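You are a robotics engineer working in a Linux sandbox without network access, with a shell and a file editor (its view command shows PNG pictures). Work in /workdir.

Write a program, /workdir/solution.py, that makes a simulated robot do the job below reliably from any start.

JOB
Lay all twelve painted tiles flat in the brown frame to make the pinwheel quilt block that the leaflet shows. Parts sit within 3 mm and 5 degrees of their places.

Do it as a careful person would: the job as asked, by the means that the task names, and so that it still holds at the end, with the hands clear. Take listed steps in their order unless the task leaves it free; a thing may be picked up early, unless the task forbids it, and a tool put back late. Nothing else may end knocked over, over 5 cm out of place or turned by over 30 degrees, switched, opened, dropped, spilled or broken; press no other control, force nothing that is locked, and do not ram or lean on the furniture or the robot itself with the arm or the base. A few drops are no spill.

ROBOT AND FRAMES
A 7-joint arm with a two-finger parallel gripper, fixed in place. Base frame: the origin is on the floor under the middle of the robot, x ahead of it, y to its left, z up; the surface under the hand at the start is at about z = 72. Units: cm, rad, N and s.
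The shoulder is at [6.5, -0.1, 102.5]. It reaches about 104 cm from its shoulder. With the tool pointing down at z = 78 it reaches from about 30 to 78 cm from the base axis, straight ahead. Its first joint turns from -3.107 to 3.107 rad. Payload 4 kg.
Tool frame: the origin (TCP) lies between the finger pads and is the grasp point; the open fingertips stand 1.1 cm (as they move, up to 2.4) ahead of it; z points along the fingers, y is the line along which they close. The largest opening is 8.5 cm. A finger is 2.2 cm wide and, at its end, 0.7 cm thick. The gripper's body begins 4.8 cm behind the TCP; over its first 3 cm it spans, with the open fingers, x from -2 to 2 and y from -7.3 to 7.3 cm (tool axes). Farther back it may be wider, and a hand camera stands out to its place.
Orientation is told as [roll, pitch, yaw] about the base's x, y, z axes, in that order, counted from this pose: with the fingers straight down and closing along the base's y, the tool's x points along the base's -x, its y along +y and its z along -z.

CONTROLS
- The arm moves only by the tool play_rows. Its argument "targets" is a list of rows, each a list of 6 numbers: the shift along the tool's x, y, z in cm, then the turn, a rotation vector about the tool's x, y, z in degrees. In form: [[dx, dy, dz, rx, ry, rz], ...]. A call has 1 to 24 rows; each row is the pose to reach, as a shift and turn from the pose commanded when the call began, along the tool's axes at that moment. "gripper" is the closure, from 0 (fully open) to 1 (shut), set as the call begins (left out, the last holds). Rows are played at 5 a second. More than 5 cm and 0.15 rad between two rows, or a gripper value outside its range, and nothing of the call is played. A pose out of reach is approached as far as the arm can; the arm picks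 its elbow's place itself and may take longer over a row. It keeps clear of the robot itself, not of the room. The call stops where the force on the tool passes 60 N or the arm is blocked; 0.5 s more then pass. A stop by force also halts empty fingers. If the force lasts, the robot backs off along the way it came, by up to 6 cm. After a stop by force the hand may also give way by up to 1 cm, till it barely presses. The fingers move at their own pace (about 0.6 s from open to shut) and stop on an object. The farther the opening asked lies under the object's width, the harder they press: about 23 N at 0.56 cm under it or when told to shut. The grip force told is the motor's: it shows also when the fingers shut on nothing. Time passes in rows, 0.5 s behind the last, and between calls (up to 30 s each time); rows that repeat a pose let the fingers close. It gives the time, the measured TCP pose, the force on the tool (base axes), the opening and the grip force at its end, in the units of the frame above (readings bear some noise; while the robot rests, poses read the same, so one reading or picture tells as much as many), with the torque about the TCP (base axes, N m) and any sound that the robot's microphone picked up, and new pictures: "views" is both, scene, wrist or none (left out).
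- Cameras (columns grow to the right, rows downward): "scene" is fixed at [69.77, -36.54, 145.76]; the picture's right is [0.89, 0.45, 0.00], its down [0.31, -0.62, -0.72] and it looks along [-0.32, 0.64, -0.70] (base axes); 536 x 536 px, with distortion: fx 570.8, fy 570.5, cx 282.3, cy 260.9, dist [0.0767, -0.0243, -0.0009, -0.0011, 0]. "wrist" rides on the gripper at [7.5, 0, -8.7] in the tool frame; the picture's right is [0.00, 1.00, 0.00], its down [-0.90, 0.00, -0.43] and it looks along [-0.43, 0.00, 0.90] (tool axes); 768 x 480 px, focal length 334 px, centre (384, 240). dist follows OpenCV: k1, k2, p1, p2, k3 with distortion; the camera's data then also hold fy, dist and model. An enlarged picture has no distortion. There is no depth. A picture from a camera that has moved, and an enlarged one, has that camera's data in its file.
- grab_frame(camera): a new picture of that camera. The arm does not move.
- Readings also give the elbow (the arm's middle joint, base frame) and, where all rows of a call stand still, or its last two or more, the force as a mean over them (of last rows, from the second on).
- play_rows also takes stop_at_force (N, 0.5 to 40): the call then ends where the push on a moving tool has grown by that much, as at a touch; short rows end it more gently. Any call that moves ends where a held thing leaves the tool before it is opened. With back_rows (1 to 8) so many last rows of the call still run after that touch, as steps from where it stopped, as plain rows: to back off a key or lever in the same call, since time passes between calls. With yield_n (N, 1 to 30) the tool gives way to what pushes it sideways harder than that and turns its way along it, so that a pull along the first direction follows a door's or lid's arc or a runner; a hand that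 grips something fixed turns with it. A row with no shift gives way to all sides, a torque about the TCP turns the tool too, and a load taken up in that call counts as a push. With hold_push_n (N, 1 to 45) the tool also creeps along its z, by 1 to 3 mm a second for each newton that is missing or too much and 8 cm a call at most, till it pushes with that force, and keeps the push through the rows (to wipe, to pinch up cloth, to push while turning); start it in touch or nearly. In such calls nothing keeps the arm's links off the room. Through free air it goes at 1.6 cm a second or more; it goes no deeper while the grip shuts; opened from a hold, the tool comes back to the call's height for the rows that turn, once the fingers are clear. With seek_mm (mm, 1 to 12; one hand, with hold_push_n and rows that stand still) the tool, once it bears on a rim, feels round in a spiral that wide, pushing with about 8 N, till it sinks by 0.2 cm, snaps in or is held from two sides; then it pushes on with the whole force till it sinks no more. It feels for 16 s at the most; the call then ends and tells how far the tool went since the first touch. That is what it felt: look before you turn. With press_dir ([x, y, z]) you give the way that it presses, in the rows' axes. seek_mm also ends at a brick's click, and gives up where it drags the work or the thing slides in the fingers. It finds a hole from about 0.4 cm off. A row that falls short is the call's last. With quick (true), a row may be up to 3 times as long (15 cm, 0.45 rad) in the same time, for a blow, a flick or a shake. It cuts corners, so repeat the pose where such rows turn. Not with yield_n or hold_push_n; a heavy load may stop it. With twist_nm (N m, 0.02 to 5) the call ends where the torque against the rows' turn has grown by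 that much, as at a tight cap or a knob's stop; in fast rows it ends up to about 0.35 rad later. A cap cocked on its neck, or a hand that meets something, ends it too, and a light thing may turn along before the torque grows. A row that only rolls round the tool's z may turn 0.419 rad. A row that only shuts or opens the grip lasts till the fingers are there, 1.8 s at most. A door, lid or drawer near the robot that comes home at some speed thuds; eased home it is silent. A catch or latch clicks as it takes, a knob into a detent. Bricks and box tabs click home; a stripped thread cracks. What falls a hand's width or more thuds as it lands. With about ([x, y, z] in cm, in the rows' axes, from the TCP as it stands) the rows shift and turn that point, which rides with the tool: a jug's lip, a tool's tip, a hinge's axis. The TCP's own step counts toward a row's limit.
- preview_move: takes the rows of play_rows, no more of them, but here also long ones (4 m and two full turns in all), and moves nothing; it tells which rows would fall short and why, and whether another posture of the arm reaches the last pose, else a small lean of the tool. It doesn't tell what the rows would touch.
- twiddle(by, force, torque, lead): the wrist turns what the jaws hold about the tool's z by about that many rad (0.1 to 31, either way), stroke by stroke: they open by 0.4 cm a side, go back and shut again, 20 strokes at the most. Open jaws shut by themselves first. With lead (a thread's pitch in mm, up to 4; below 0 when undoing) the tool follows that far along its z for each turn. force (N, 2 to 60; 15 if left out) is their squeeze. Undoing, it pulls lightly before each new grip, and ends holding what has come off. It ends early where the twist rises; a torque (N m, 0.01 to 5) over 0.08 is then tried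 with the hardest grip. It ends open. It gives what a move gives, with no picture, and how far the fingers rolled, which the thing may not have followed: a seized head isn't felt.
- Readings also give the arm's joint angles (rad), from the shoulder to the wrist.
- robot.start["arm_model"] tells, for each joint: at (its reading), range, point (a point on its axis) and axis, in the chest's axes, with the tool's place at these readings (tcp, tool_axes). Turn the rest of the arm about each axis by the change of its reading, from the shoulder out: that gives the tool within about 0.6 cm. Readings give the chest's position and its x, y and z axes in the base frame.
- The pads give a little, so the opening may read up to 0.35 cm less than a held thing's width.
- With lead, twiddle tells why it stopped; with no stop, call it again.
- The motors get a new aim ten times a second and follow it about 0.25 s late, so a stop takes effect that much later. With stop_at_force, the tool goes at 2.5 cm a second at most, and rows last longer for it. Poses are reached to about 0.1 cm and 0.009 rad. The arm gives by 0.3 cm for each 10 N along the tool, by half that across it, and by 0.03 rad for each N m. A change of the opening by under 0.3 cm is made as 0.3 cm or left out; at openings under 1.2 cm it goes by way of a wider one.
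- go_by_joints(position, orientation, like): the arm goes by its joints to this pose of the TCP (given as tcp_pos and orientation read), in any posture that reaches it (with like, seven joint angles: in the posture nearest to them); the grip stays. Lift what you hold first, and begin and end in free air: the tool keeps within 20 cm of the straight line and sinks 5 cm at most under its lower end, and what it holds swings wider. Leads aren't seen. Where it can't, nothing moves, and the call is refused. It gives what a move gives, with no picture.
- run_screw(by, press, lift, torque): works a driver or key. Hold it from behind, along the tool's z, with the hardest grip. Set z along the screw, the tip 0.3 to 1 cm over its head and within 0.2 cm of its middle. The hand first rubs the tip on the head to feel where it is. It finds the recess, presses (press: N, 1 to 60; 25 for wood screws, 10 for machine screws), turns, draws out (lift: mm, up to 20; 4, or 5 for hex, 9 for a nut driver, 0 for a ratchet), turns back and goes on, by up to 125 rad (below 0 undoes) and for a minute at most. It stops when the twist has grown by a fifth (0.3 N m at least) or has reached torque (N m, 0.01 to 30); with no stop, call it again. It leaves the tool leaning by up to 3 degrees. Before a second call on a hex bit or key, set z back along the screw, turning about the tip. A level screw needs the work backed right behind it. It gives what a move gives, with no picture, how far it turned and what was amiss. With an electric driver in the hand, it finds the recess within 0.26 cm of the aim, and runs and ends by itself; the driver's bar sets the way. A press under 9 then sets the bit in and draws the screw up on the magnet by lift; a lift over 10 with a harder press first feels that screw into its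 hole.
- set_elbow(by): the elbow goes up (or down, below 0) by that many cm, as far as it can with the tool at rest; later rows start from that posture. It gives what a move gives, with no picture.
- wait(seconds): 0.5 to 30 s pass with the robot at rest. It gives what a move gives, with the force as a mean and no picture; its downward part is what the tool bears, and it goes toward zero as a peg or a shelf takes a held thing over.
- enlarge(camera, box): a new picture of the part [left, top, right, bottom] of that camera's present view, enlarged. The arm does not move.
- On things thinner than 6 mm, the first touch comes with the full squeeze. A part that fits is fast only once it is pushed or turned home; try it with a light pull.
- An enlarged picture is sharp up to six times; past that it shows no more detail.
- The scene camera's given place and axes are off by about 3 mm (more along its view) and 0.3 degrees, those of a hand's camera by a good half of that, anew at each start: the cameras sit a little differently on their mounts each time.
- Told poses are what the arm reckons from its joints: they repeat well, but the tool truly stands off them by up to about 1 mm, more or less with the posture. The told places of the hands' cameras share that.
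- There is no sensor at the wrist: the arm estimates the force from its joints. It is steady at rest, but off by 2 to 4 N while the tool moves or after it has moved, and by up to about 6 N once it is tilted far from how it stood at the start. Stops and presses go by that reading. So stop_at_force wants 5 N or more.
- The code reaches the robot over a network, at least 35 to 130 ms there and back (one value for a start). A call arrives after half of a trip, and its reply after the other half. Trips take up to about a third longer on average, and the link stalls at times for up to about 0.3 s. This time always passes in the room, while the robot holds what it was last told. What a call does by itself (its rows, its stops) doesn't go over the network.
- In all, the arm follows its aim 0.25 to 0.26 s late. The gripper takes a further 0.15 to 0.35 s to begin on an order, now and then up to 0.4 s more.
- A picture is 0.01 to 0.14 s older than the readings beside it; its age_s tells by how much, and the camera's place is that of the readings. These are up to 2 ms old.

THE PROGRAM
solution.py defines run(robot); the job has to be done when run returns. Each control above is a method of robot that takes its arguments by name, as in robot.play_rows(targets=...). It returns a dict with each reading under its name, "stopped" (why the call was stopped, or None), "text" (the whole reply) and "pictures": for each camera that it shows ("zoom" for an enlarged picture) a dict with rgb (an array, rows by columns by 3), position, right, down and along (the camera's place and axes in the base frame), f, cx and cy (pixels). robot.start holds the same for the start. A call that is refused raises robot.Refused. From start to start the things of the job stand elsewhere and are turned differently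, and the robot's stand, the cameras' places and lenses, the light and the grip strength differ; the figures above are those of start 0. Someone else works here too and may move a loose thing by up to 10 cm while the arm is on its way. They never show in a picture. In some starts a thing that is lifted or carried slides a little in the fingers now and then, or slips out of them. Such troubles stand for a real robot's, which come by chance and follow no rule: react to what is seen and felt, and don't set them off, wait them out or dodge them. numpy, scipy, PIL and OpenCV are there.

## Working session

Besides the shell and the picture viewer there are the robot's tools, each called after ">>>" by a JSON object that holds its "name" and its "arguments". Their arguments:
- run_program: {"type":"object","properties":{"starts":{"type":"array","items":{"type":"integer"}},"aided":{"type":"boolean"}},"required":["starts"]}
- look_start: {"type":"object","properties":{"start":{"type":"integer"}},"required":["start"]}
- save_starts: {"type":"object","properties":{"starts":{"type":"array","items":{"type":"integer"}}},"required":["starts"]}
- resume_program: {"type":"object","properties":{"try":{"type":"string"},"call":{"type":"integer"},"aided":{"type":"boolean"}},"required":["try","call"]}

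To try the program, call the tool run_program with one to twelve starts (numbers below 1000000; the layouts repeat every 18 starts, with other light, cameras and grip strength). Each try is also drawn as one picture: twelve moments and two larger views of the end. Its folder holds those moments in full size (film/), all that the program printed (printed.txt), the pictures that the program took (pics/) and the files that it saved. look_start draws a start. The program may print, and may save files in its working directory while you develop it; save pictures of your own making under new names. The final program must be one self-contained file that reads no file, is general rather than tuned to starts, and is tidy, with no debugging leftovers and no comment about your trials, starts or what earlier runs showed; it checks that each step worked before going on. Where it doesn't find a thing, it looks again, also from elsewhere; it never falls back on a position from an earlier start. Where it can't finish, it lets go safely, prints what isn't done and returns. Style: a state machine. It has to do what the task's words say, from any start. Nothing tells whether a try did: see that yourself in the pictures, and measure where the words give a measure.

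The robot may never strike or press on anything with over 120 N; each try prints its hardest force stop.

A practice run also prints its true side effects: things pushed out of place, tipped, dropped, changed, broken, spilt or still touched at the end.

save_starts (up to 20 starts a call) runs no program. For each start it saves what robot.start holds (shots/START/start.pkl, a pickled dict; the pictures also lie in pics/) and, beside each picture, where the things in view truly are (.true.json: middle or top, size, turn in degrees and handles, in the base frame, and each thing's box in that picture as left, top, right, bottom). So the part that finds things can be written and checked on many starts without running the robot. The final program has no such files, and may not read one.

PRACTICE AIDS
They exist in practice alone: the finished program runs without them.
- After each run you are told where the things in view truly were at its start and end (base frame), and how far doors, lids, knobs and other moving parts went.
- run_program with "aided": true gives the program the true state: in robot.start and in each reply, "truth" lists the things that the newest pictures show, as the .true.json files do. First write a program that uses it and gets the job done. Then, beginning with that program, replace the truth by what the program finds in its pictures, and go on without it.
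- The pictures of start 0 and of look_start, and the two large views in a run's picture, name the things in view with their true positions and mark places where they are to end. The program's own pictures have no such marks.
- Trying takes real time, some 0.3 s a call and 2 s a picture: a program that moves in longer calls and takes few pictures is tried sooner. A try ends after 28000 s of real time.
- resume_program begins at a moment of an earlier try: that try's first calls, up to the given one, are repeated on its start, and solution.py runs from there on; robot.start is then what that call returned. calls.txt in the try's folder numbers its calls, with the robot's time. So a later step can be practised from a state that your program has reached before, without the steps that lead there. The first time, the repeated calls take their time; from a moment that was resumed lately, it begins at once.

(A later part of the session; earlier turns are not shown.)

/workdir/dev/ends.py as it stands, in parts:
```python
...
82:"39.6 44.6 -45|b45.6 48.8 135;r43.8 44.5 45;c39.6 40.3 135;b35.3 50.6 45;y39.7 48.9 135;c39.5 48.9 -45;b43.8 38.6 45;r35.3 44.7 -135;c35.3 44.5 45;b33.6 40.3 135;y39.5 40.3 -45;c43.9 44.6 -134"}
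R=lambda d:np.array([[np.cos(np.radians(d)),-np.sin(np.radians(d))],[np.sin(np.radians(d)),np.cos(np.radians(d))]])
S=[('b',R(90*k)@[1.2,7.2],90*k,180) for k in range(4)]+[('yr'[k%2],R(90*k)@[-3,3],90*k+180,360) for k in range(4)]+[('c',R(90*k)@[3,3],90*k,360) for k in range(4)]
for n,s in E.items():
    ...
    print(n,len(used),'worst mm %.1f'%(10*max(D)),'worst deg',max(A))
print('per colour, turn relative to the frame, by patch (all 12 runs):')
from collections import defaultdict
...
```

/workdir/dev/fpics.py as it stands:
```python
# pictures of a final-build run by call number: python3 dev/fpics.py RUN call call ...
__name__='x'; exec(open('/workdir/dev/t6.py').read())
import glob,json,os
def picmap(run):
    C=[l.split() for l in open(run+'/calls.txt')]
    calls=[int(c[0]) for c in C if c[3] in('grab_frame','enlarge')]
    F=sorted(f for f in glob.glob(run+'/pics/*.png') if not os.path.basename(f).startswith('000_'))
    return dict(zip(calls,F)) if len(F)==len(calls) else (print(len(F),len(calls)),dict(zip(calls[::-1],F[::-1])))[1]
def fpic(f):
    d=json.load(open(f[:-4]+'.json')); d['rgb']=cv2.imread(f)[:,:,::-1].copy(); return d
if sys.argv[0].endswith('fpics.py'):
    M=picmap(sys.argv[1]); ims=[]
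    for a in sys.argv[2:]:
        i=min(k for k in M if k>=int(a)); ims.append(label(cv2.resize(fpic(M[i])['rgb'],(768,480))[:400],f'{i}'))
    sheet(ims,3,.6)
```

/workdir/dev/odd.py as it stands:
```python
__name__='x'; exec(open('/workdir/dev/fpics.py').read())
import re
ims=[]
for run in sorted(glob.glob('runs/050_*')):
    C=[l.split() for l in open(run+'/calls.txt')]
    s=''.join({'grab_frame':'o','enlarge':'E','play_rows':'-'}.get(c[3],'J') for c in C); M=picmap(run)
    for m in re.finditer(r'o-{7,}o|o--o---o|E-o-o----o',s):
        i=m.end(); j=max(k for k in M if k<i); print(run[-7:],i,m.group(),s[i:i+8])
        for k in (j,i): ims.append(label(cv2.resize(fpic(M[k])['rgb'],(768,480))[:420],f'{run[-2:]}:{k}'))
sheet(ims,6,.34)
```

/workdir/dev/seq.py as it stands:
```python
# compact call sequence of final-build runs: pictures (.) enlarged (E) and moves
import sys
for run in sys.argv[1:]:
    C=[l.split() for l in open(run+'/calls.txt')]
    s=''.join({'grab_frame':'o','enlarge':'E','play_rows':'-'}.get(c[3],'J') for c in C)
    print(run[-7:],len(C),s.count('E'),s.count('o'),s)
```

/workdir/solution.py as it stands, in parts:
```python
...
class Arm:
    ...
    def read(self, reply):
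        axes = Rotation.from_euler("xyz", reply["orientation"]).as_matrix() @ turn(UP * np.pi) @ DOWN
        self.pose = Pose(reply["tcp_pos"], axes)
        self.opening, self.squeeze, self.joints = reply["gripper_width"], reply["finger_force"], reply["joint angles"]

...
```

View /workdir/dev/v.png

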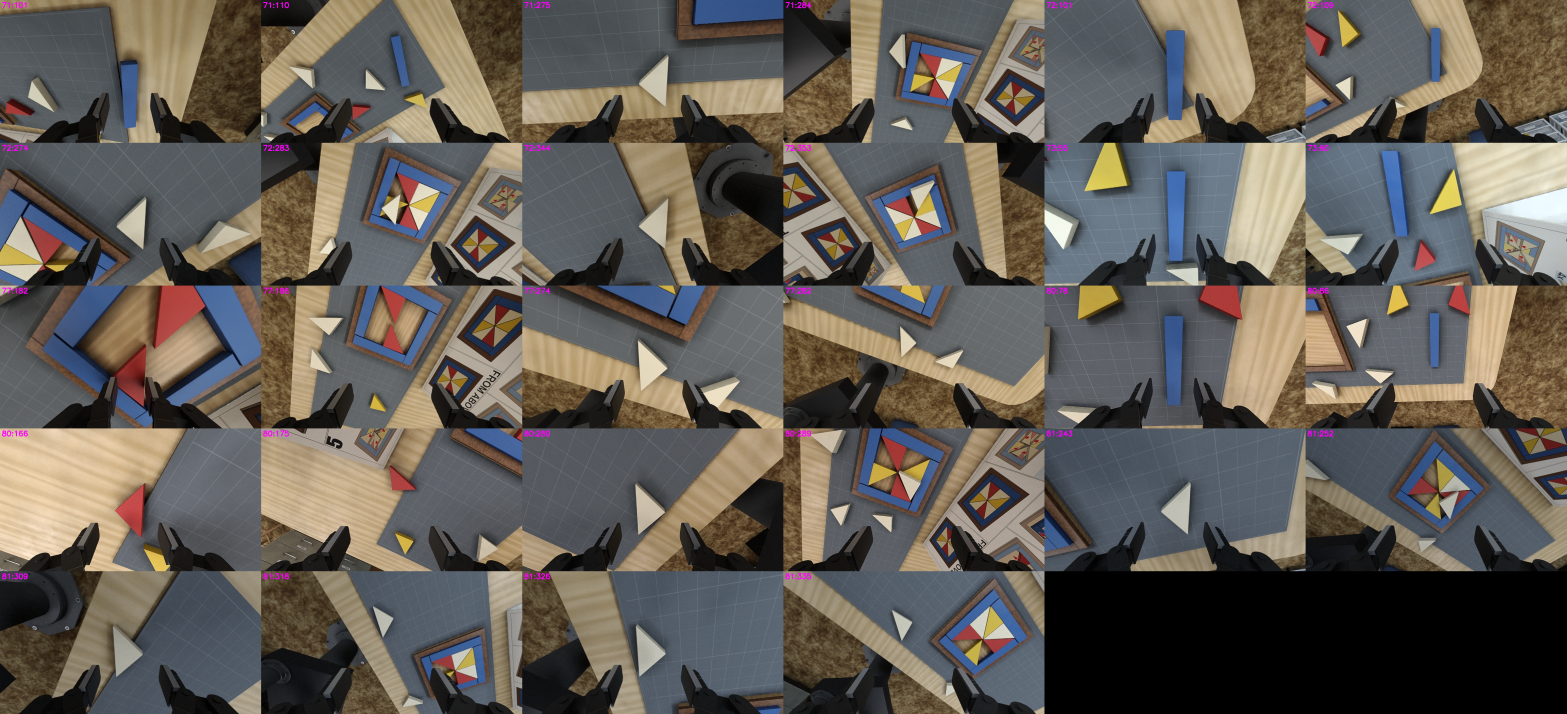

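>>> {"name": "run_program", "arguments": {"starts": [83,84,85,86,87,88,89,90,91,92,93,94]}}

```text
start 83: the program ran to its end; ended at 472 s after 327 calls; force stops 0; side effects: none; picture: runs/051_start83/film.png
truly, at the start (base frame, cm): border strip middle [46.0, 33.7, 73.3], turned 1.0 degrees; red triangle tile middle [56.1, 14.7, 73.3], turned -80.0 degrees; cream triangle tile middle [46.5, -17.6, 73.3], turned 160.0 degrees; border strip middle [47.0, -36.7, 73.3], turned -2.0 degrees; yellow triangle tile middle [53.6, -29.9, 73.3], turned -61.0 degrees; cream triangle tile middle [58.1, 40.7, 73.3], turned -85.0 degrees; border strip middle [40.6, -43.1, 73.3], turned -166.0 degrees; red triangle tile middle [57.9, -42.9, 73.3], turned 92.0 degrees; cream triangle tile middle [33.2, 10.4, 73.4], turned -16.0 degrees; border strip middle [40.7, 39.4, 73.3], turned -4.0 degrees; yellow triangle tile middle [37.6, 24.1, 73.3], turned 174.0 degrees; cream triangle tile middle [32.5, -31.5, 73.3], turned -156.0 degrees; block frame middle [49.5, -1.5, 73.3], turned -90.0 degrees; quilt project board middle [47.5, -1.5, 72.3], turned -90.0 degrees; quilt block leaflet middle [77.1, 4.2, 85.3], turned -92.0 degrees
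truly, at the end (base frame, cm): border strip middle [42.3, -0.3, 74.1], turned -90.0 degrees; red triangle tile middle [46.6, 1.6, 74.1], turned -180.0 degrees; cream triangle tile middle [52.5, 1.6, 74.1], turned -90.0 degrees; border strip middle [48.2, -8.8, 74.1], turned 0.0 degrees; yellow triangle tile middle [46.4, -4.4, 74.1], turned -90.0 degrees; cream triangle tile middle [52.5, -4.5, 74.1], turned -179.0 degrees; border strip middle [50.8, 5.8, 74.1], turned 0.0 degrees; red triangle tile middle [52.4, -4.6, 74.1], turned 0.0 degrees; cream triangle tile middle [46.5, -4.6, 74.1], turned 90.0 degrees; border strip middle [56.8, -2.8, 74.1], turned -90.0 degrees; yellow triangle tile middle [52.6, 1.4, 74.1], turned 90.0 degrees; cream triangle tile middle [46.4, 1.5, 74.1], turned 0.0 degrees; block frame middle [49.5, -1.5, 73.3], turned -90.0 degrees; quilt project board middle [47.5, -1.5, 72.3], turned -90.0 degrees; quilt block leaflet middle [77.1, 4.2, 85.3], turned -92.0 degrees
All twelve tiles lie in their places.

start 84: the program ran to its end; ended at 442 s after 325 calls; force stops 0; side effects: none; picture: runs/051_start84/film.png
truly, at the start (base frame, cm): border strip middle [9.3, 55.8, 73.3], turned -131.0 degrees; red triangle tile middle [35.7, 61.4, 73.3], turned 53.0 degrees; cream triangle tile middle [25.7, 34.6, 73.3], turned -173.0 degrees; border strip middle [66.3, 14.4, 73.3], turned 43.0 degrees; yellow triangle tile middle [65.6, 26.8, 73.3], turned 50.0 degrees; cream triangle tile middle [19.0, 53.4, 73.3], turned -125.0 degrees; border strip middle [73.2, 7.3, 73.2], turned 161.0 degrees; red triangle tile middle [56.9, 31.0, 73.3], turned 46.0 degrees; cream triangle tile middle [12.8, 44.6, 73.0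], turned 149.0 degrees; border strip middle [13.8, 69.7, 73.3], turned 44.0 degrees; yellow triangle tile middle [30.3, 71.2, 73.3], turned 79.0 degrees; cream triangle tile middle [40.8, 16.6, 72.6], turned -180.0 degrees; quilt project board middle [41.7, 39.6, 72.3], turned -45.0 degrees; block frame middle [43.1, 41.0, 73.3], turned -45.0 degrees
truly, at the end (base frame, cm): border strip middle [49.2, 45.3, 74.1], turned -45.0 degrees; red triangle tile middle [47.4, 40.9, 74.1], turned 45.0 degrees; cream triangle tile middle [38.8, 40.9, 74.1], turned 45.0 degrees; border strip middle [38.9, 47.1, 74.1], turned 45.0 degrees; yellow triangle tile middle [43.3, 45.3, 74.1], turned 135.0 degrees; cream triangle tile middle [43.0, 45.3, 74.1], turned -45.0 degrees; border strip middle [47.4, 35.0, 74.1], turned -135.0 degrees; red triangle tile middle [38.8, 41.1, 74.1], turned -135.0 degrees; cream triangle tile middle [43.2, 36.7, 74.1], turned 135.0 degrees; border strip middle [37.1, 36.8, 74.1], turned 135.0 degrees; yellow triangle tile middle [43.0, 36.8, 74.1], turned -45.0 degrees; cream triangle tile middle [47.5, 41.1, 74.1], turned -135.0 degrees; block frame middle [43.1, 41.0, 73.3], turned -45.0 degrees; quilt project board middle [41.7, 39.6, 72.3], turned -45.0 degrees; quilt block leaflet middle [65.4, 55.4, 85.3], turned -50.0 degrees
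All twelve tiles lie in their places.

start 85: the program ran to its end; ended at 433 s after 324 calls; force stops 0; side effects: none; picture: runs/051_start85/film.png
truly, at the start (base frame, cm): border strip middle [52.8, 36.9, 73.3], turned 166.0 degrees; red triangle tile middle [56.1, 14.7, 73.3], turned -80.0 degrees; cream triangle tile middle [46.5, -17.7, 73.3], turned 57.0 degrees; border strip middle [47.0, -36.7, 73.3], turned -2.0 degrees; yellow triangle tile middle [55.4, -27.5, 73.3], turned 5.0 degrees; cream triangle tile middle [41.2, 24.4, 73.3], turned -170.0 degrees; border strip middle [48.0, -42.5, 73.3], turned 1.0 degrees; red triangle tile middle [63.4, -27.8, 73.1], turned 179.0 degrees; cream triangle tile middle [32.4, 1.3, 73.3], turned 8.0 degrees; border strip middle [55.8, 43.3, 73.1], turned -3.0 degrees; yellow triangle tile middle [53.4, 26.3, 73.3], turned 100.0 degrees; cream triangle tile middle [36.3, -23.2, 73.3], turned -164.0 degrees; block frame middle [49.5, -1.5, 73.3], turned -90.0 degrees; quilt project board middle [47.5, -1.5, 72.3], turned -90.0 degrees
truly, at the end (base frame, cm): border strip middle [56.8, -2.8, 74.1], turned 90.0 degrees; red triangle tile middle [46.6, 1.6, 74.1], turned -179.0 degrees; cream triangle tile middle [46.4, 1.5, 74.1], turned 0.0 degrees; border strip middle [50.8, 5.7, 74.1], turned 0.0 degrees; yellow triangle tile middle [46.4, -4.5, 74.1], turned -90.0 degrees; cream triangle tile middle [52.5, -4.4, 74.1], turned -180.0 degrees; border strip middle [42.2, -0.3, 74.1], turned -90.0 degrees; red triangle tile middle [52.4, -4.6, 74.1], turned 0.0 degrees; cream triangle tile middle [46.5, -4.6, 74.1], turned 90.0 degrees; border strip middle [48.2, -8.8, 74.1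], turned 0.0 degrees; yellow triangle tile middle [52.6, 1.5, 74.1], turned 90.0 degrees; cream triangle tile middle [52.5, 1.6, 74.1], turned -89.0 degrees; block frame middle [49.5, -1.5, 73.3], turned -90.0 degrees; quilt project board middle [47.5, -1.5, 72.3], turned -90.0 degrees; quilt block leaflet middle [76.8, 5.8, 85.3], turned -98.0 degrees
All twelve tiles lie in their places.

start 86: the program ran to its end; ended at 428 s after 311 calls; force stops 0; side effects: none; picture: runs/051_start86/film.png
truly, at the start (base frame, cm): border strip middle [8.7, 63.4, 73.3], turned 46.0 degrees; red triangle tile middle [29.3, 57.2, 73.3], turned -35.0 degrees; cream triangle tile middle [25.0, 28.5, 73.3], turned -163.0 degrees; border strip middle [59.2, 14.4, 73.3], turned 43.0 degrees; yellow triangle tile middle [58.6, 26.8, 73.3], turned 50.0 degrees; cream triangle tile middle [11.9, 53.4, 73.3], turned -125.0 degrees; border strip middle [68.3, 9.3, 73.2], turned -49.0 degrees; red triangle tile middle [52.8, 35.8, 73.3], turned 120.0 degrees; cream triangle tile middle [19.5, 46.6, 73.3], turned -152.0 degrees; border strip middle [1.5, 67.3, 73.3], turned 48.0 degrees; yellow triangle tile middle [20.9, 74.6, 73.3], turned 53.0 degrees; cream triangle tile middle [50.6, 18.9, 73.3], turned 11.0 degrees; block frame middle [36.1, 41.0, 73.3], turned -45.0 degrees; quilt project board middle [34.6, 39.6, 72.3], turned -45.0 degrees; quilt block leaflet middle [53.1, 60.7, 85.3], turned -42.0 degrees
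truly, at the end (base frame, cm): border strip middle [42.1, 45.3, 74.1], turned 135.0 degrees; red triangle tile middle [40.3, 40.9, 74.1], turned 44.0 degrees; cream triangle tile middle [36.0, 45.3, 74.1], turned -45.0 degrees; border strip middle [31.8, 47.0, 74.1], turned 45.0 degrees; yellow triangle tile middle [36.2, 45.3, 74.1], turned 136.0 degrees; cream triangle tile middle [31.8, 41.0, 74.1], turned 43.0 degrees; border strip middle [40.3, 35.0, 74.1], turned -135.0 degrees; red triangle tile middle [31.8, 41.2, 74.1], turned -135.0 degrees; cream triangle tile middle [40.4, 41.1, 74.1], turned -135.0 degrees; border strip middle [30.0, 36.8, 74.1], turned 135.0 degrees; yellow triangle tile middle [36.0, 36.7, 74.1], turned -45.0 degrees; cream triangle tile middle [36.1, 36.8, 74.1], turned 135.0 degrees; block frame middle [36.1, 41.0, 73.3], turned -45.0 degrees; quilt project board middle [34.6, 39.6, 72.3], turned -45.0 degrees; quilt block leaflet middle [53.1, 60.7, 85.3], turned -42.0 degrees
All twelve tiles lie in their places.

start 87: the program ran to its end; ended at 400 s after 304 calls; force stops 0; side effects: none; picture: runs/051_start87/film.png
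truly, at the start (base frame, cm): border strip middle [59.1, 44.9, 73.3], turned 90.0 degrees; red triangle tile middle [56.1, 19.7, 73.3], turned -80.0 degrees; cream triangle tile middle [46.5, -14.0, 73.3], turned 166.0 degrees; border strip middle [55.7, -35.9, 73.3], turned 26.0 degrees; yellow triangle tile middle [48.4, -25.0, 73.3], turned 123.0 degrees; cream triangle tile middle [33.2, 30.0, 73.4], turned 2.0 degrees; border strip middle [39.7, -39.4, 73.3], turned 146.0 degrees; red triangle tile middle [55.8, -13.9, 73.3], turned -60.0 degrees; cream triangle tile middle [33.2, 19.4, 73.3], turned 81.0 degrees; border strip middle [39.5, 38.6, 73.3], turned -179.0 degrees; yellow triangle tile middle [52.8, 32.4, 73.3], turned 94.0 degrees; cream triangle tile middle [32.8, -24.7, 73.3], turned 176.0 degrees; block frame middle [49.5, 3.5, 73.3], turned -90.0 degrees; quilt project board middle [47.5, 3.5, 72.3], turned -90.0 degrees; quilt block leaflet middle [75.6, 3.8, 85.3], turned -86.0 degrees
truly, at the end (base frame, cm): border strip middle [48.3, -3.8, 74.1], turned 0.0 degrees; red triangle tile middle [46.6, 6.6, 74.1], turned 180.0 degrees; cream triangle tile middle [52.6, 0.5, 74.1], turned 180.0 degrees; border strip middle [50.8, 10.8, 74.1], turned 0.0 degrees; yellow triangle tile middle [52.6, 6.4, 74.1], turned 90.0 degrees; cream triangle tile middle [46.5, 0.4, 74.1], turned 90.0 degrees; border strip middle [42.2, 4.7, 74.1], turned -90.0 degrees; red triangle tile middle [52.5, 0.4, 74.1], turned 0.0 degrees; cream triangle tile middle [46.4, 6.5, 74.1], turned 0.0 degrees; border strip middle [56.8, 2.2, 74.1], turned -90.0 degrees; yellow triangle tile middle [46.4, 0.5, 74.1], turned -90.0 degrees; cream triangle tile middle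 [52.5, 6.6, 74.1], turned -90.0 degrees; block frame middle [49.5, 3.5, 73.3], turned -90.0 degrees; quilt project board middle [47.5, 3.5, 72.3], turned -90.0 degrees; quilt block leaflet middle [75.6, 3.8, 85.3], turned -86.0 degrees
All twelve tiles lie in their places.

start 88: the program ran to its end; ended at 552 s after 375 calls; force stops 0; side effects: none; picture: runs/051_start88/film.png
truly, at the start (base frame, cm): border strip middle [20.6, 58.2, 73.3], turned 94.0 degrees; red triangle tile middle [36.5, 62.2, 73.3], turned 84.0 degrees; cream triangle tile middle [49.2, 21.8, 73.3], turned 45.0 degrees; border strip middle [66.3, 14.4, 73.3], turned 43.0 degrees; yellow triangle tile middle [65.6, 26.8, 73.3], turned 50.0 degrees; cream triangle tile middle [13.0, 47.1, 73.3], turned -168.0 degrees; border strip middle [71.1, 11.0, 73.3], turned 46.0 degrees; red triangle tile middle [55.0, 31.3, 73.3], turned 108.0 degrees; cream triangle tile middle [29.5, 50.7, 73.3], turned 15.0 degrees; border strip middle [6.0, 61.0, 73.3], turned -133.0 degrees; yellow triangle tile middle [27.6, 68.6, 73.3], turned -146.0 degrees; cream triangle tile middle [51.8, 12.5, 73.3], turned 150.0 degrees; quilt project board middle [41.7, 39.6, 72.3], turned -45.0 degrees; block frame middle [43.1, 41.0, 73.3], turned -45.0 degrees
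truly, at the end (base frame, cm): border strip middle [38.9, 47.0, 74.1], turned 45.0 degrees; red triangle tile middle [38.8, 41.1, 74.1], turned -136.0 degrees; cream triangle tile middle [43.1, 45.3, 74.1], turned -45.0 degrees; border strip middle [37.1, 36.8, 74.1], turned 135.0 degrees; yellow triangle tile middle [43.3, 45.3, 74.1], turned 135.0 degrees; cream triangle tile middle [43.2, 36.7, 74.1], turned 135.0 degrees; border strip middle [47.4, 35.0, 74.1], turned 45.0 degrees; red triangle tile middle [47.4, 40.9, 74.1], turned 45.0 degrees; cream triangle tile middle [38.8, 40.9, 74.1], turned 45.0 degrees; border strip middle [49.1, 45.3, 74.1], turned -45.0 degrees; yellow triangle tile middle [43.0, 36.7, 74.1], turned -44.0 degrees; cream triangle tile middle [47.5, 41.1, 74.1], turned -135.0 degrees; block frame middle [43.1, 41.0, 73.3], turned -45.0 degrees; quilt project board middle [41.7, 39.6, 72.3], turned -45.0 degrees; quilt block leaflet middle [60.8, 61.2, 85.3], turned -48.0 degrees
All twelve tiles lie in their places.

start 89: the program ran to its end; ended at 597 s after 405 calls; force stops 0; side effects: none; picture: runs/051_start89/film.png
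truly, at the start (base frame, cm): border strip middle [8.7, 63.4, 73.3], turned 46.0 degrees; red triangle tile middle [27.7, 55.5, 73.3], turned 2.0 degrees; cream triangle tile middle [35.2, 18.5, 73.3], turned -107.0 degrees; border strip middle [59.2, 14.4, 73.3], turned 43.0 degrees; yellow triangle tile middle [58.6, 26.8, 73.3], turned 50.0 degrees; cream triangle tile middle [14.2, 59.2, 73.3], turned 93.0 degrees; border strip middle [67.2, 11.3, 73.3], turned -118.0 degrees; red triangle tile middle [53.4, 35.9, 73.3], turned 54.0 degrees; cream triangle tile middle [16.6, 37.7, 73.3], turned -93.0 degrees; border strip middle [1.7, 71.0, 73.0], turned 41.0 degrees; yellow triangle tile middle [20.6, 72.8, 73.3], turned -60.0 degrees; cream triangle tile middle [47.3, 21.5, 73.3], turned -97.0 degrees; quilt project board middle [34.6, 39.6, 72.3], turned -45.0 degrees; block frame middle [36.1, 41.0, 73.3], turned -45.0 degrees
truly, at the end (base frame, cm): border strip middle [42.1, 45.3, 74.1], turned 135.0 degrees; red triangle tile middle [40.4, 41.0, 74.1], turned 47.0 degrees; cream triangle tile middle [40.3, 41.1, 74.1], turned -135.0 degrees; border strip middle [40.3, 35.0, 74.1], turned 45.0 degrees; yellow triangle tile middle [36.2, 45.3, 74.1], turned 135.0 degrees; cream triangle tile middle [36.1, 36.7, 74.1], turned 135.0 degrees; border strip middle [30.0, 36.8, 74.1], turned -45.0 degrees; red triangle tile middle [31.8, 41.1, 74.1], turned -135.0 degrees; cream triangle tile middle [36.0, 45.3, 74.1], turned -44.0 degrees; border strip middle [31.8, 47.1, 74.1], turned 45.0 degrees; yellow triangle tile middle [36.0, 36.8, 74.1], turned -45.0 degrees; cream triangle tile middle [31.7, 40.9, 74.1], turned 45.0 degrees; block frame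 middle [36.1, 41.0, 73.3], turned -45.0 degrees; quilt project board middle [34.6, 39.6, 72.3], turned -45.0 degrees; quilt block leaflet middle [56.2, 59.0, 85.3], turned -41.0 degrees
All twelve tiles lie in their places.

start 90: the program ran to its end; ended at 490 s after 352 calls; force stops 0; side effects: none; picture: runs/051_start90/film.png
truly, at the start (base frame, cm): border strip middle [8.7, 63.4, 73.3], turned 46.0 degrees; red triangle tile middle [29.3, 57.2, 73.3], turned -35.0 degrees; cream triangle tile middle [38.6, 11.3, 72.9], turned 158.0 degrees; border strip middle [59.2, 14.4, 73.3], turned 43.0 degrees; yellow triangle tile middle [58.6, 26.8, 73.3], turned 50.0 degrees; cream triangle tile middle [11.9, 53.4, 73.3], turned -125.0 degrees; border strip middle [59.1, 2.8, 73.3], turned -162.0 degrees; red triangle tile middle [53.7, 34.1, 73.3], turned 69.0 degrees; cream triangle tile middle [17.5, 46.1, 73.3], turned -122.0 degrees; border strip middle [1.2, 65.4, 73.3], turned 38.0 degrees; yellow triangle tile middle [19.1, 63.4, 73.3], turned 145.0 degrees; cream triangle tile middle [42.2, 24.6, 73.3], turned -136.0 degrees; quilt project board middle [34.6, 39.6, 72.3], turned -45.0 degrees; block frame middle [36.1, 41.0, 73.3], turned -45.0 degrees
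truly, at the end (base frame, cm): border strip middle [30.0, 36.8, 74.1], turned 135.0 degrees; red triangle tile middle [40.3, 40.9, 74.1], turned 45.0 degrees; cream triangle tile middle [36.1, 36.8, 74.1], turned 135.0 degrees; border strip middle [31.8, 47.0, 74.1], turned 45.0 degrees; yellow triangle tile middle [35.9, 36.8, 74.1], turned -45.0 degrees; cream triangle tile middle [31.8, 40.9, 74.1], turned 45.0 degrees; border strip middle [40.3, 35.0, 74.1], turned -135.0 degrees; red triangle tile middle [31.8, 41.2, 74.1], turned -135.0 degrees; cream triangle tile middle [36.0, 45.3, 74.1], turned -45.0 degrees; border strip middle [42.1, 45.3, 74.1], turned 135.0 degrees; yellow triangle tile middle [36.2, 45.3, 74.1], turned 135.0 degrees; cream triangle tile middle [40.4, 41.1, 74.1], turned -135.0 degrees; block frame middle [36.1, 41.0, 73.3], turned -45.0 degrees; quilt project board middle [34.6, 39.6, 72.3], turned -45.0 degrees; quilt block leaflet middle [58.3, 57.3, 85.3], turned -39.0 degrees
All twelve tiles lie in their places.

start 91: the program ran to its end; ended at 518 s after 388 calls; force stops 0; side effects: none; picture: runs/051_start91/film.png
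truly, at the start (base frame, cm): border strip middle [46.0, 35.0, 73.3], turned 72.0 degrees; red triangle tile middle [44.6, 22.1, 73.3], turned 103.0 degrees; cream triangle tile middle [42.0, -12.1, 73.3], turned 52.0 degrees; border strip middle [42.0, -31.7, 73.3], turned -2.0 degrees; yellow triangle tile middle [50.4, -22.5, 73.3], turned 5.0 degrees; cream triangle tile middle [31.6, 31.5, 73.3], turned 32.0 degrees; border strip middle [34.8, -21.9, 73.3], turned 4.0 degrees; red triangle tile middle [52.6, -11.8, 73.3], turned 110.0 degrees; cream triangle tile middle [28.0, 17.1, 73.3], turned 116.0 degrees; border strip middle [38.0, 48.4, 73.1], turned -178.0 degrees; yellow triangle tile middle [53.6, 33.8, 73.3], turned 89.0 degrees; cream triangle tile middle [29.9, -32.7, 73.3], turned 94.0 degrees
truly, at the end (base frame, cm): border strip middle [45.8, 10.8, 74.1], turned 0.0 degrees; red triangle tile middle [41.5, 6.6, 74.1], turned 180.0 degrees; cream triangle tile middle [41.4, 0.4, 74.1], turned 90.0 degrees; border strip middle [37.2, 4.8, 74.1], turned 90.0 degrees; yellow triangle tile middle [47.6, 6.5, 74.1], turned 91.0 degrees; cream triangle tile middle [47.5, 6.6, 74.1], turned -90.0 degrees; border strip middle [51.8, 2.2, 74.1], turned 90.0 degrees; red triangle tile middle [47.4, 0.4, 74.1], turned 0.0 degrees; cream triangle tile middle [41.4, 6.5, 74.1], turned 0.0 degrees; border strip middle [43.2, -3.8, 74.1], turned 0.0 degrees; yellow triangle tile middle [41.4, 0.6, 74.1], turned -90.0 degrees; cream triangle tile middle [47.6, 0.5, 74.1], turned -180.0 degrees; block frame middle [44.5, 3.5, 73.3], turned -90.0 degrees; quilt project board middle [42.5, 3.5, 72.3], turned -90.0 degrees; quilt block leaflet middle [69.2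, 6.8, 85.3], turned -91.0 degrees
All twelve tiles lie in their places.

start 92: the program ran to its end; ended at 581 s after 414 calls; force stops 0; side effects: none; picture: runs/051_start92/film.png
truly, at the start (base frame, cm): border strip middle [12.2, 59.9, 73.3], turned 46.0 degrees; red triangle tile middle [31.5, 53.1, 73.3], turned 91.0 degrees; cream triangle tile middle [48.8, 25.1, 73.3], turned 127.0 degrees; border strip middle [67.2, 13.9, 73.3], turned 56.0 degrees; yellow triangle tile middle [62.1, 23.3, 73.3], turned 50.0 degrees; cream triangle tile middle [8.9, 46.0, 73.6], turned 17.0 degrees; border strip middle [65.1, 0.1, 73.2], turned 72.0 degrees; red triangle tile middle [56.0, 30.4, 73.3], turned 150.0 degrees; cream triangle tile middle [29.7, 24.3, 73.4], turned -35.0 degrees; border strip middle [6.3, 67.9, 73.2], turned 137.0 degrees; yellow triangle tile middle [15.0, 53.2, 73.3], turned 130.0 degrees; cream triangle tile middle [44.8, 6.4, 73.0], turned 161.0 degrees; block frame middle [39.6, 37.5, 73.3], turned -45.0 degrees; quilt project board middle [38.2, 36.1, 72.3], turned -45.0 degrees; quilt block leaflet middle [56.5, 55.5, 85.3], turned -47.0 degrees
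truly, at the end (base frame, cm): border strip middle [33.6, 33.2, 74.1], turned 135.0 degrees; red triangle tile middle [35.3, 37.7, 74.1], turned -135.0 degrees; cream triangle tile middle [39.5, 41.8, 74.1], turned -45.0 degrees; border strip middle [45.6, 41.7, 74.1], turned 135.0 degrees; yellow triangle tile middle [39.7, 41.8, 74.1], turned 134.0 degrees; cream triangle tile middle [35.3, 37.4, 74.1], turned 45.0 degrees; border strip middle [35.3, 43.5, 74.1], turned 45.0 degrees; red triangle tile middle [43.9, 37.4, 74.1], turned 45.0 degrees; cream triangle tile middle [39.6, 33.2, 74.1], turned 135.0 degrees; border strip middle [43.8, 31.5, 74.1], turned 45.0 degrees; yellow triangle tile middle [39.4, 33.2, 74.1], turned -45.0 degrees; cream triangle tile middle [43.9, 37.6, 74.1], turned -136.0 degrees; block frame middle [39.6, 37.5, 73.3], turned -45.0 degrees; quilt project board middle [38.2, 36.1, 72.3], turned -45.0 degrees; quilt block leaflet middle [56.5, 55.5, 85.3], turned -47.0 degrees
All twelve tiles lie in their places.

start 93: the program ran to its end; ended at 596 s after 409 calls; force stops 0; side effects: none; picture: runs/051_start93/film.png
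truly, at the start (base frame, cm): border strip middle [22.8, 56.4, 73.3], turned 46.0 degrees; red triangle tile middle [43.4, 50.1, 73.3], turned -35.0 degrees; cream triangle tile middle [55.6, 15.4, 73.3], turned 155.0 degrees; border strip middle [73.3, 7.3, 73.3], turned 43.0 degrees; yellow triangle tile middle [72.7, 19.8, 73.3], turned 50.0 degrees; cream triangle tile middle [25.4, 48.5, 73.3], turned -98.0 degrees; border strip middle [81.6, 3.3, 73.3], turned -179.0 degrees; red triangle tile middle [81.6, 23.8, 72.8], turned 12.0 degrees; cream triangle tile middle [28.7, 29.4, 73.1], turned 132.0 degrees; border strip middle [20.8, 67.3, 73.3], turned -89.0 degrees; yellow triangle tile middle [38.1, 59.5, 73.3], turned -75.0 degrees; cream triangle tile middle [64.7, 8.4, 73.3], turned -105.0 degrees; block frame middle [50.2, 33.9, 73.3], turned -45.0 degrees; quilt project board middle [48.8, 32.5, 72.3], turned -45.0 degrees; quilt block leaflet middle [70.1, 52.7, 85.3], turned -50.0 degrees
truly, at the end (base frame, cm): border strip middle [56.3, 38.2, 74.1], turned -45.0 degrees; red triangle tile middle [46.0, 34.1, 74.1], turned -135.0 degrees; cream triangle tile middle [54.5, 34.0, 74.1], turned -135.0 degrees; border strip middle [44.2, 29.7, 74.1], turned -45.0 degrees; yellow triangle tile middle [50.1, 29.6, 74.1], turned -45.0 degrees; cream triangle tile middle [50.1, 38.3, 74.1], turned -45.0 degrees; border strip middle [54.5, 27.9, 74.1], turned -135.0 degrees; red triangle tile middle [54.5, 33.8, 74.1], turned 45.0 degrees; cream triangle tile middle [50.2, 29.6, 74.1], turned 136.0 degrees; border strip middle [46.0, 40.0, 74.1], turned -135.0 degrees; yellow triangle tile middle [50.4, 38.2, 74.1], turned 135.0 degrees; cream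 triangle tile middle [45.9, 33.9, 74.1], turned 45.0 degrees; block frame middle [50.2, 33.9, 73.3], turned -45.0 degrees; quilt project board middle [48.8, 32.5, 72.3], turned -45.0 degrees; quilt block leaflet middle [70.1, 52.7, 85.3], turned -50.0 degrees
All twelve tiles lie in their places.

start 94: the program ran to its end; ended at 482 s after 347 calls; force stops 0; side effects: none; picture: runs/051_start94/film.png
truly, at the start (base frame, cm): border strip middle [15.8, 56.4, 73.3], turned 46.0 degrees; red triangle tile middle [30.4, 49.1, 73.3], turned 81.0 degrees; cream triangle tile middle [39.3, 14.3, 73.3], turned 91.0 degrees; border strip middle [66.3, 7.3, 73.3], turned 43.0 degrees; yellow triangle tile middle [65.3, 16.0, 73.3], turned -50.0 degrees; cream triangle tile middle [19.0, 46.4, 73.3], turned -125.0 degrees; border strip middle [71.1, 3.9, 73.3], turned 46.0 degrees; red triangle tile middle [74.8, 23.1, 72.9], turned 12.0 degrees; cream triangle tile middle [27.8, 21.8, 72.7], turned -177.0 degrees; border strip middle [14.3, 68.6, 73.2], turned 84.0 degrees; yellow triangle tile middle [30.0, 63.3, 73.3], turned -125.0 degrees; cream triangle tile middle [48.2, 8.2, 73.3], turned -88.0 degrees; quilt project board middle [41.7, 32.5, 72.3], turned -45.0 degrees; block frame middle [43.1, 33.9, 73.3], turned -45.0 degrees
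truly, at the end (base frame, cm): border strip middle [49.2, 38.2, 74.1], turned -45.0 degrees; red triangle tile middle [38.9, 34.1, 74.1], turned -135.0 degrees; cream triangle tile middle [38.8, 33.9, 74.1], turned 46.0 degrees; border strip middle [38.9, 40.0, 74.1], turned 45.0 degrees; yellow triangle tile middle [43.2, 38.2, 74.1], turned 135.0 degrees; cream triangle tile middle [43.1, 38.3, 74.1], turned -45.0 degrees; border strip middle [37.1, 29.7, 74.1], turned -45.0 degrees; red triangle tile middle [47.4, 33.8, 74.1], turned 45.0 degrees; cream triangle tile middle [43.2, 29.7, 74.1], turned 135.0 degrees; border strip middle [47.4, 27.9, 74.1], turned 45.0 degrees; yellow triangle tile middle [42.9, 29.7, 74.1], turned -45.0 degrees; cream triangle tile middle [47.4, 34.0, 74.1], turned -135.0 degrees; block frame middle [43.1, 34.0, 73.3], turned -45.0 degrees; quilt project board middle [41.7, 32.5, 72.3], turned -45.0 degrees; quilt block leaflet middle [59.4, 56.2, 85.3], turned -47.0 degrees
All twelve tiles lie in their places.
```

```bash
cd /workdir && python3 - <<'EOF'
s=open('dev/ends.py').read()
new='''E.update({
83:"49.5 -1.5 -90|b42.3 -0.3 -90;r46.6 1.6 -180;c52.5 1.6 -90;b48.2 -8.8 0;y46.4 -4.4 -90;c52.5 -4.5 -179;b50.8 5.8 0;r52.4 -4.6 0;c46.5 -4.6 90;b56.8 -2.8 -90;y52.6 1.4 90;c46.4 1.5 0",
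84:"43.1 41.0 -45|b49.2 45.3 -45;r47.4 40.9 45;c38.8 40.9 45;b38.9 47.1 45;y43.3 45.3 135;c43.0 45.3 -45;b47.4 35.0 -135;r38.8 41.1 -135;c43.2 36.7 135;b37.1 36.8 135;y43.0 36.8 -45;c47.5 41.1 -135",
85:"49.5 -1.5 -90|b56.8 -2.8 90;r46.6 1.6 -179;c46.4 1.5 0;b50.8 5.7 0;y46.4 -4.5 -90;c52.5 -4.4 -180;b42.2 -0.3 -90;r52.4 -4.6 0;c46.5 -4.6 90;b48.2 -8.8 0;y52.6 1.5 90;c52.5 1.6 -89",
86:"36.1 41.0 -45|b42.1 45.3 135;r40.3 40.9 44;c36.0 45.3 -45;b31.8 47.0 45;y36.2 45.3 136;c31.8 41.0 43;b40.3 35.0 -135;r31.8 41.2 -135;c40.4 41.1 -135;b30.0 36.8 135;y36.0 36.7 -45;c36.1 36.8 135",
87:"49.5 3.5 -90|b48.3 -3.8 0;r46.6 6.6 180;c52.6 0.5 180;b50.8 10.8 0;y52.6 6.4 90;c46.5 0.4 90;b42.2 4.7 -90;r52.5 0.4 0;c46.4 6.5 0;b56.8 2.2 -90;y46.4 0.5 -90;c52.5 6.6 -90",
88:"43.1 41.0 -45|b38.9 47.0 45;r38.8 41.1 -136;c43.1 45.3 -45;b37.1 36.8 135;y43.3 45.3 135;c43.2 36.7 135;b47.4 35.0 45;r47.4 40.9 45;c38.8 40.9 45;b49.1 45.3 -45;y43.0 36.7 -44;c47.5 41.1 -135",
89:"36.1 41.0 -45|b42.1 45.3 135;r40.4 41.0 47;c40.3 41.1 -135;b40.3 35.0 45;y36.2 45.3 135;c36.1 36.7 135;b30.0 36.8 -45;r31.8 41.1 -135;c36.0 45.3 -44;b31.8 47.1 45;y36.0 36.8 -45;c31.7 40.9 45",
90:"36.1 41.0 -45|b30.0 36.8 135;r40.3 40.9 45;c36.1 36.8 135;b31.8 47.0 45;y35.9 36.8 -45;c31.8 40.9 45;b40.3 35.0 -135;r31.8 41.2 -135;c36.0 45.3 -45;b42.1 45.3 135;y36.2 45.3 135;c40.4 41.1 -135",
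91:"44.5 3.5 -90|b45.8 10.8 0;r41.5 6.6 180;c41.4 0.4 90;b37.2 4.8 90;y47.6 6.5 91;c47.5 6.6 -90;b51.8 2.2 90;r47.4 0.4 0;c41.4 6.5 0;b43.2 -3.8 0;y41.4 0.6 -90;c47.6 0.5 -180",
92:"39.6 37.5 -45|b33.6 33.2 135;r35.3 37.7 -135;c39.5 41.8 -45;b45.6 41.7 135;y39.7 41.8 134;c35.3 37.4 45;b35.3 43.5 45;r43.9 37.4 45;c39.6 33.2 135;b43.8 31.5 45;y39.4 33.2 -45;c43.9 37.6 -136",
93:"50.2 33.9 -45|b56.3 38.2 -45;r46.0 34.1 -135;c54.5 34.0 -135;b44.2 29.7 -45;y50.1 29.6 -45;c50.1 38.3 -45;b54.5 27.9 -135;r54.5 33.8 45;c50.2 29.6 136;b46.0 40.0 -135;y50.4 38.2 135;c45.9 33.9 45",
94:"43.1 34.0 -45|b49.2 38.2 -45;r38.9 34.1 -135;c38.8 33.9 46;b38.9 40.0 45;y43.2 38.2 135;c43.1 38.3 -45;b37.1 29.7 -45;r47.4 33.8 45;c43.2 29.7 135;b47.4 27.9 45;y42.9 29.7 -45;c47.4 34.0 -135"})
R=lambda'''
s=s.replace('R=lambda',new,1).replace("('c',R(90*k)@[3,3],90*k,360)","('c',R(90*k)@[-3,3],90*k,360)")
open('dev/ends.py','w').write(s[:s.index("print('per colour")])
EOF
python3 dev/ends.py | paste - - - ; sed -i 's/runs\/050_\*/runs\/051_*/' dev/odd.py; python3 dev/odd.py; md5sum solution.py dev/final_v11.py runs/051_start94/solution.py
```

```text
71 12 worst mm 2.1 worst deg 1.0	72 12 worst mm 2.1 worst deg 1.0	73 12 worst mm 1.4 worst deg 0.0
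74 12 worst mm 2.1 worst deg 0.0	75 12 worst mm 2.1 worst deg 1.0	76 12 worst mm 2.1 worst deg 1.0
77 12 worst mm 2.1 worst deg 1.0	78 12 worst mm 1.4 worst deg 1.0	79 12 worst mm 2.1 worst deg 1.0
80 12 worst mm 2.1 worst deg 1.0	81 12 worst mm 2.1 worst deg 1.0	82 12 worst mm 1.2 worst deg 1.0
83 12 worst mm 1.4 worst deg 1.0	84 12 worst mm 2.1 worst deg 0.0	85 12 worst mm 1.4 worst deg 1.0
86 12 worst mm 2.1 worst deg 2.0	87 12 worst mm 1.4 worst deg 0.0	88 12 worst mm 2.1 worst deg 1.0
89 12 worst mm 1.9 worst deg 2.0	90 12 worst mm 2.1 worst deg 0.0	91 12 worst mm 1.4 worst deg 1.0
92 12 worst mm 2.1 worst deg 1.0	93 12 worst mm 2.1 worst deg 1.0	94 12 worst mm 2.1 worst deg 1.0
start86 283 o--------o -E-E-o-o
start88 64 o--------o -E-E-o-o
start88 127 o--------o -E-E-o-o
start88 213 o--------o -E-E-o-o
start89 64 o--------o -o-o----
start89 314 o--------o -E-E-o-o
start89 332 o---------o -E-E-o-o
start90 213 o--------o -E-E-o-o
start91 168 o--------o -E-E-o-o
start91 319 o--------o -E-E-o-o
start92 41 o--------o -E-E-o-o
start92 77 o--------o -E-E-o-o
start92 368 o--------o -E-E-o-o
56825176177a9fa4e2b9911a23051c6d  solution.py
56825176177a9fa4e2b9911a23051c6d  dev/final_v11.py
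56825176177a9fa4e2b9911a23051c6d  runs/051_start94/solution.py
```

View /workdir/dev/v.png

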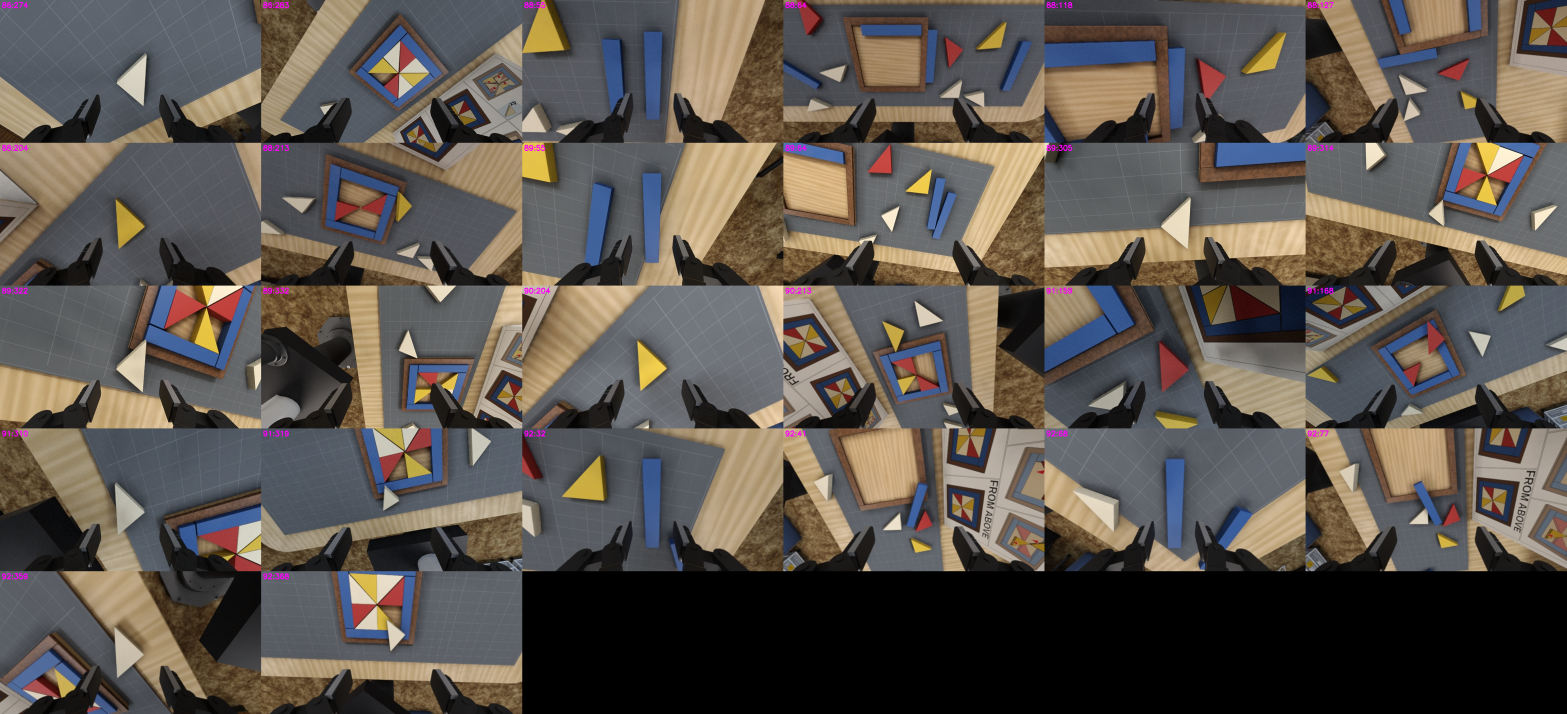

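```bash
cd /workdir && python3 dev/seq.py runs/051_start93 runs/051_start94 runs/051_start8[345] | sed 's/-o-o-----o--o--o----E-E/ [ok]/g'; python3 - <<'EOF'
import re
C=[l.split() for l in open('/workdir/runs/051_start93/calls.txt')]
s=''.join({'grab_frame':'o','enlarge':'E','play_rows':'-'}.get(c[3],'J') for c in C)
p=0
for m in re.finditer('E-E',s): print(p+1,s[p:m.end()]); p=m.end()
EOF
```

```text
start93 409 42 84 oJ-o-----o-o-o-o-o-o-o-o-o-o [ok]-o [ok] [ok] [ok]----E-E----E-E----E-E----E-E----E-E----E-E-o-o------o-----E-E [ok] [ok]-o-o------o-----E-E [ok] [ok] [ok] [ok] [ok] [ok] [ok]
start94 347 28 80 oJ-o-----o-o-o-o-o-o-o-o-o-o [ok] [ok] [ok] [ok] [ok]-o-o------o-----E-E [ok] [ok] [ok] [ok] [ok] [ok]-o-o-----o--o--o-----E-E [ok]
start83 327 26 76 oJ-o-----o-o-o-o-o-o-o-o-o-o [ok] [ok] [ok] [ok] [ok]-o-o------o--o--o----E-E [ok] [ok] [ok] [ok] [ok]-o-o------o--o-----E-E [ok]
start84 325 26 76 oJ-o-----o-o-o-o-o-o-o-o-o-o [ok] [ok] [ok] [ok] [ok] [ok] [ok]-o-o-----o--o-----E-E [ok] [ok] [ok] [ok] [ok]
start85 324 26 75 oJ-o-----o-o-o-o-o-o-o-o-o-o [ok] [ok] [ok] [ok] [ok]-o-o------o--o--o----E-E [ok] [ok] [ok] [ok] [ok]-o-o------o-----E-E [ok]
1 oJ-o-----o-o-o-o-o-o-o-o-o-o-o-o-----o--o--o----E-E
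52 -o-o-o-----o--o--o----E-E
77 -o-o-----o--o--o----E-E
100 -o-o-----o--o--o----E-E
123 ----E-E
130 ----E-E
137 ----E-E
144 ----E-E
151 ----E-E
158 ----E-E
165 -o-o------o-----E-E
184 -o-o-----o--o--o----E-E
207 -o-o-----o--o--o----E-E
230 -o-o------o-----E-E
249 -o-o-----o--o--o----E-E
272 -o-o-----o--o--o----E-E
295 -o-o-----o--o--o----E-E
318 -o-o-----o--o--o----E-E
341 -o-o-----o--o--o----E-E
364 -o-o-----o--o--o----E-E
387 -o-o-----o--o--o----E-E
```

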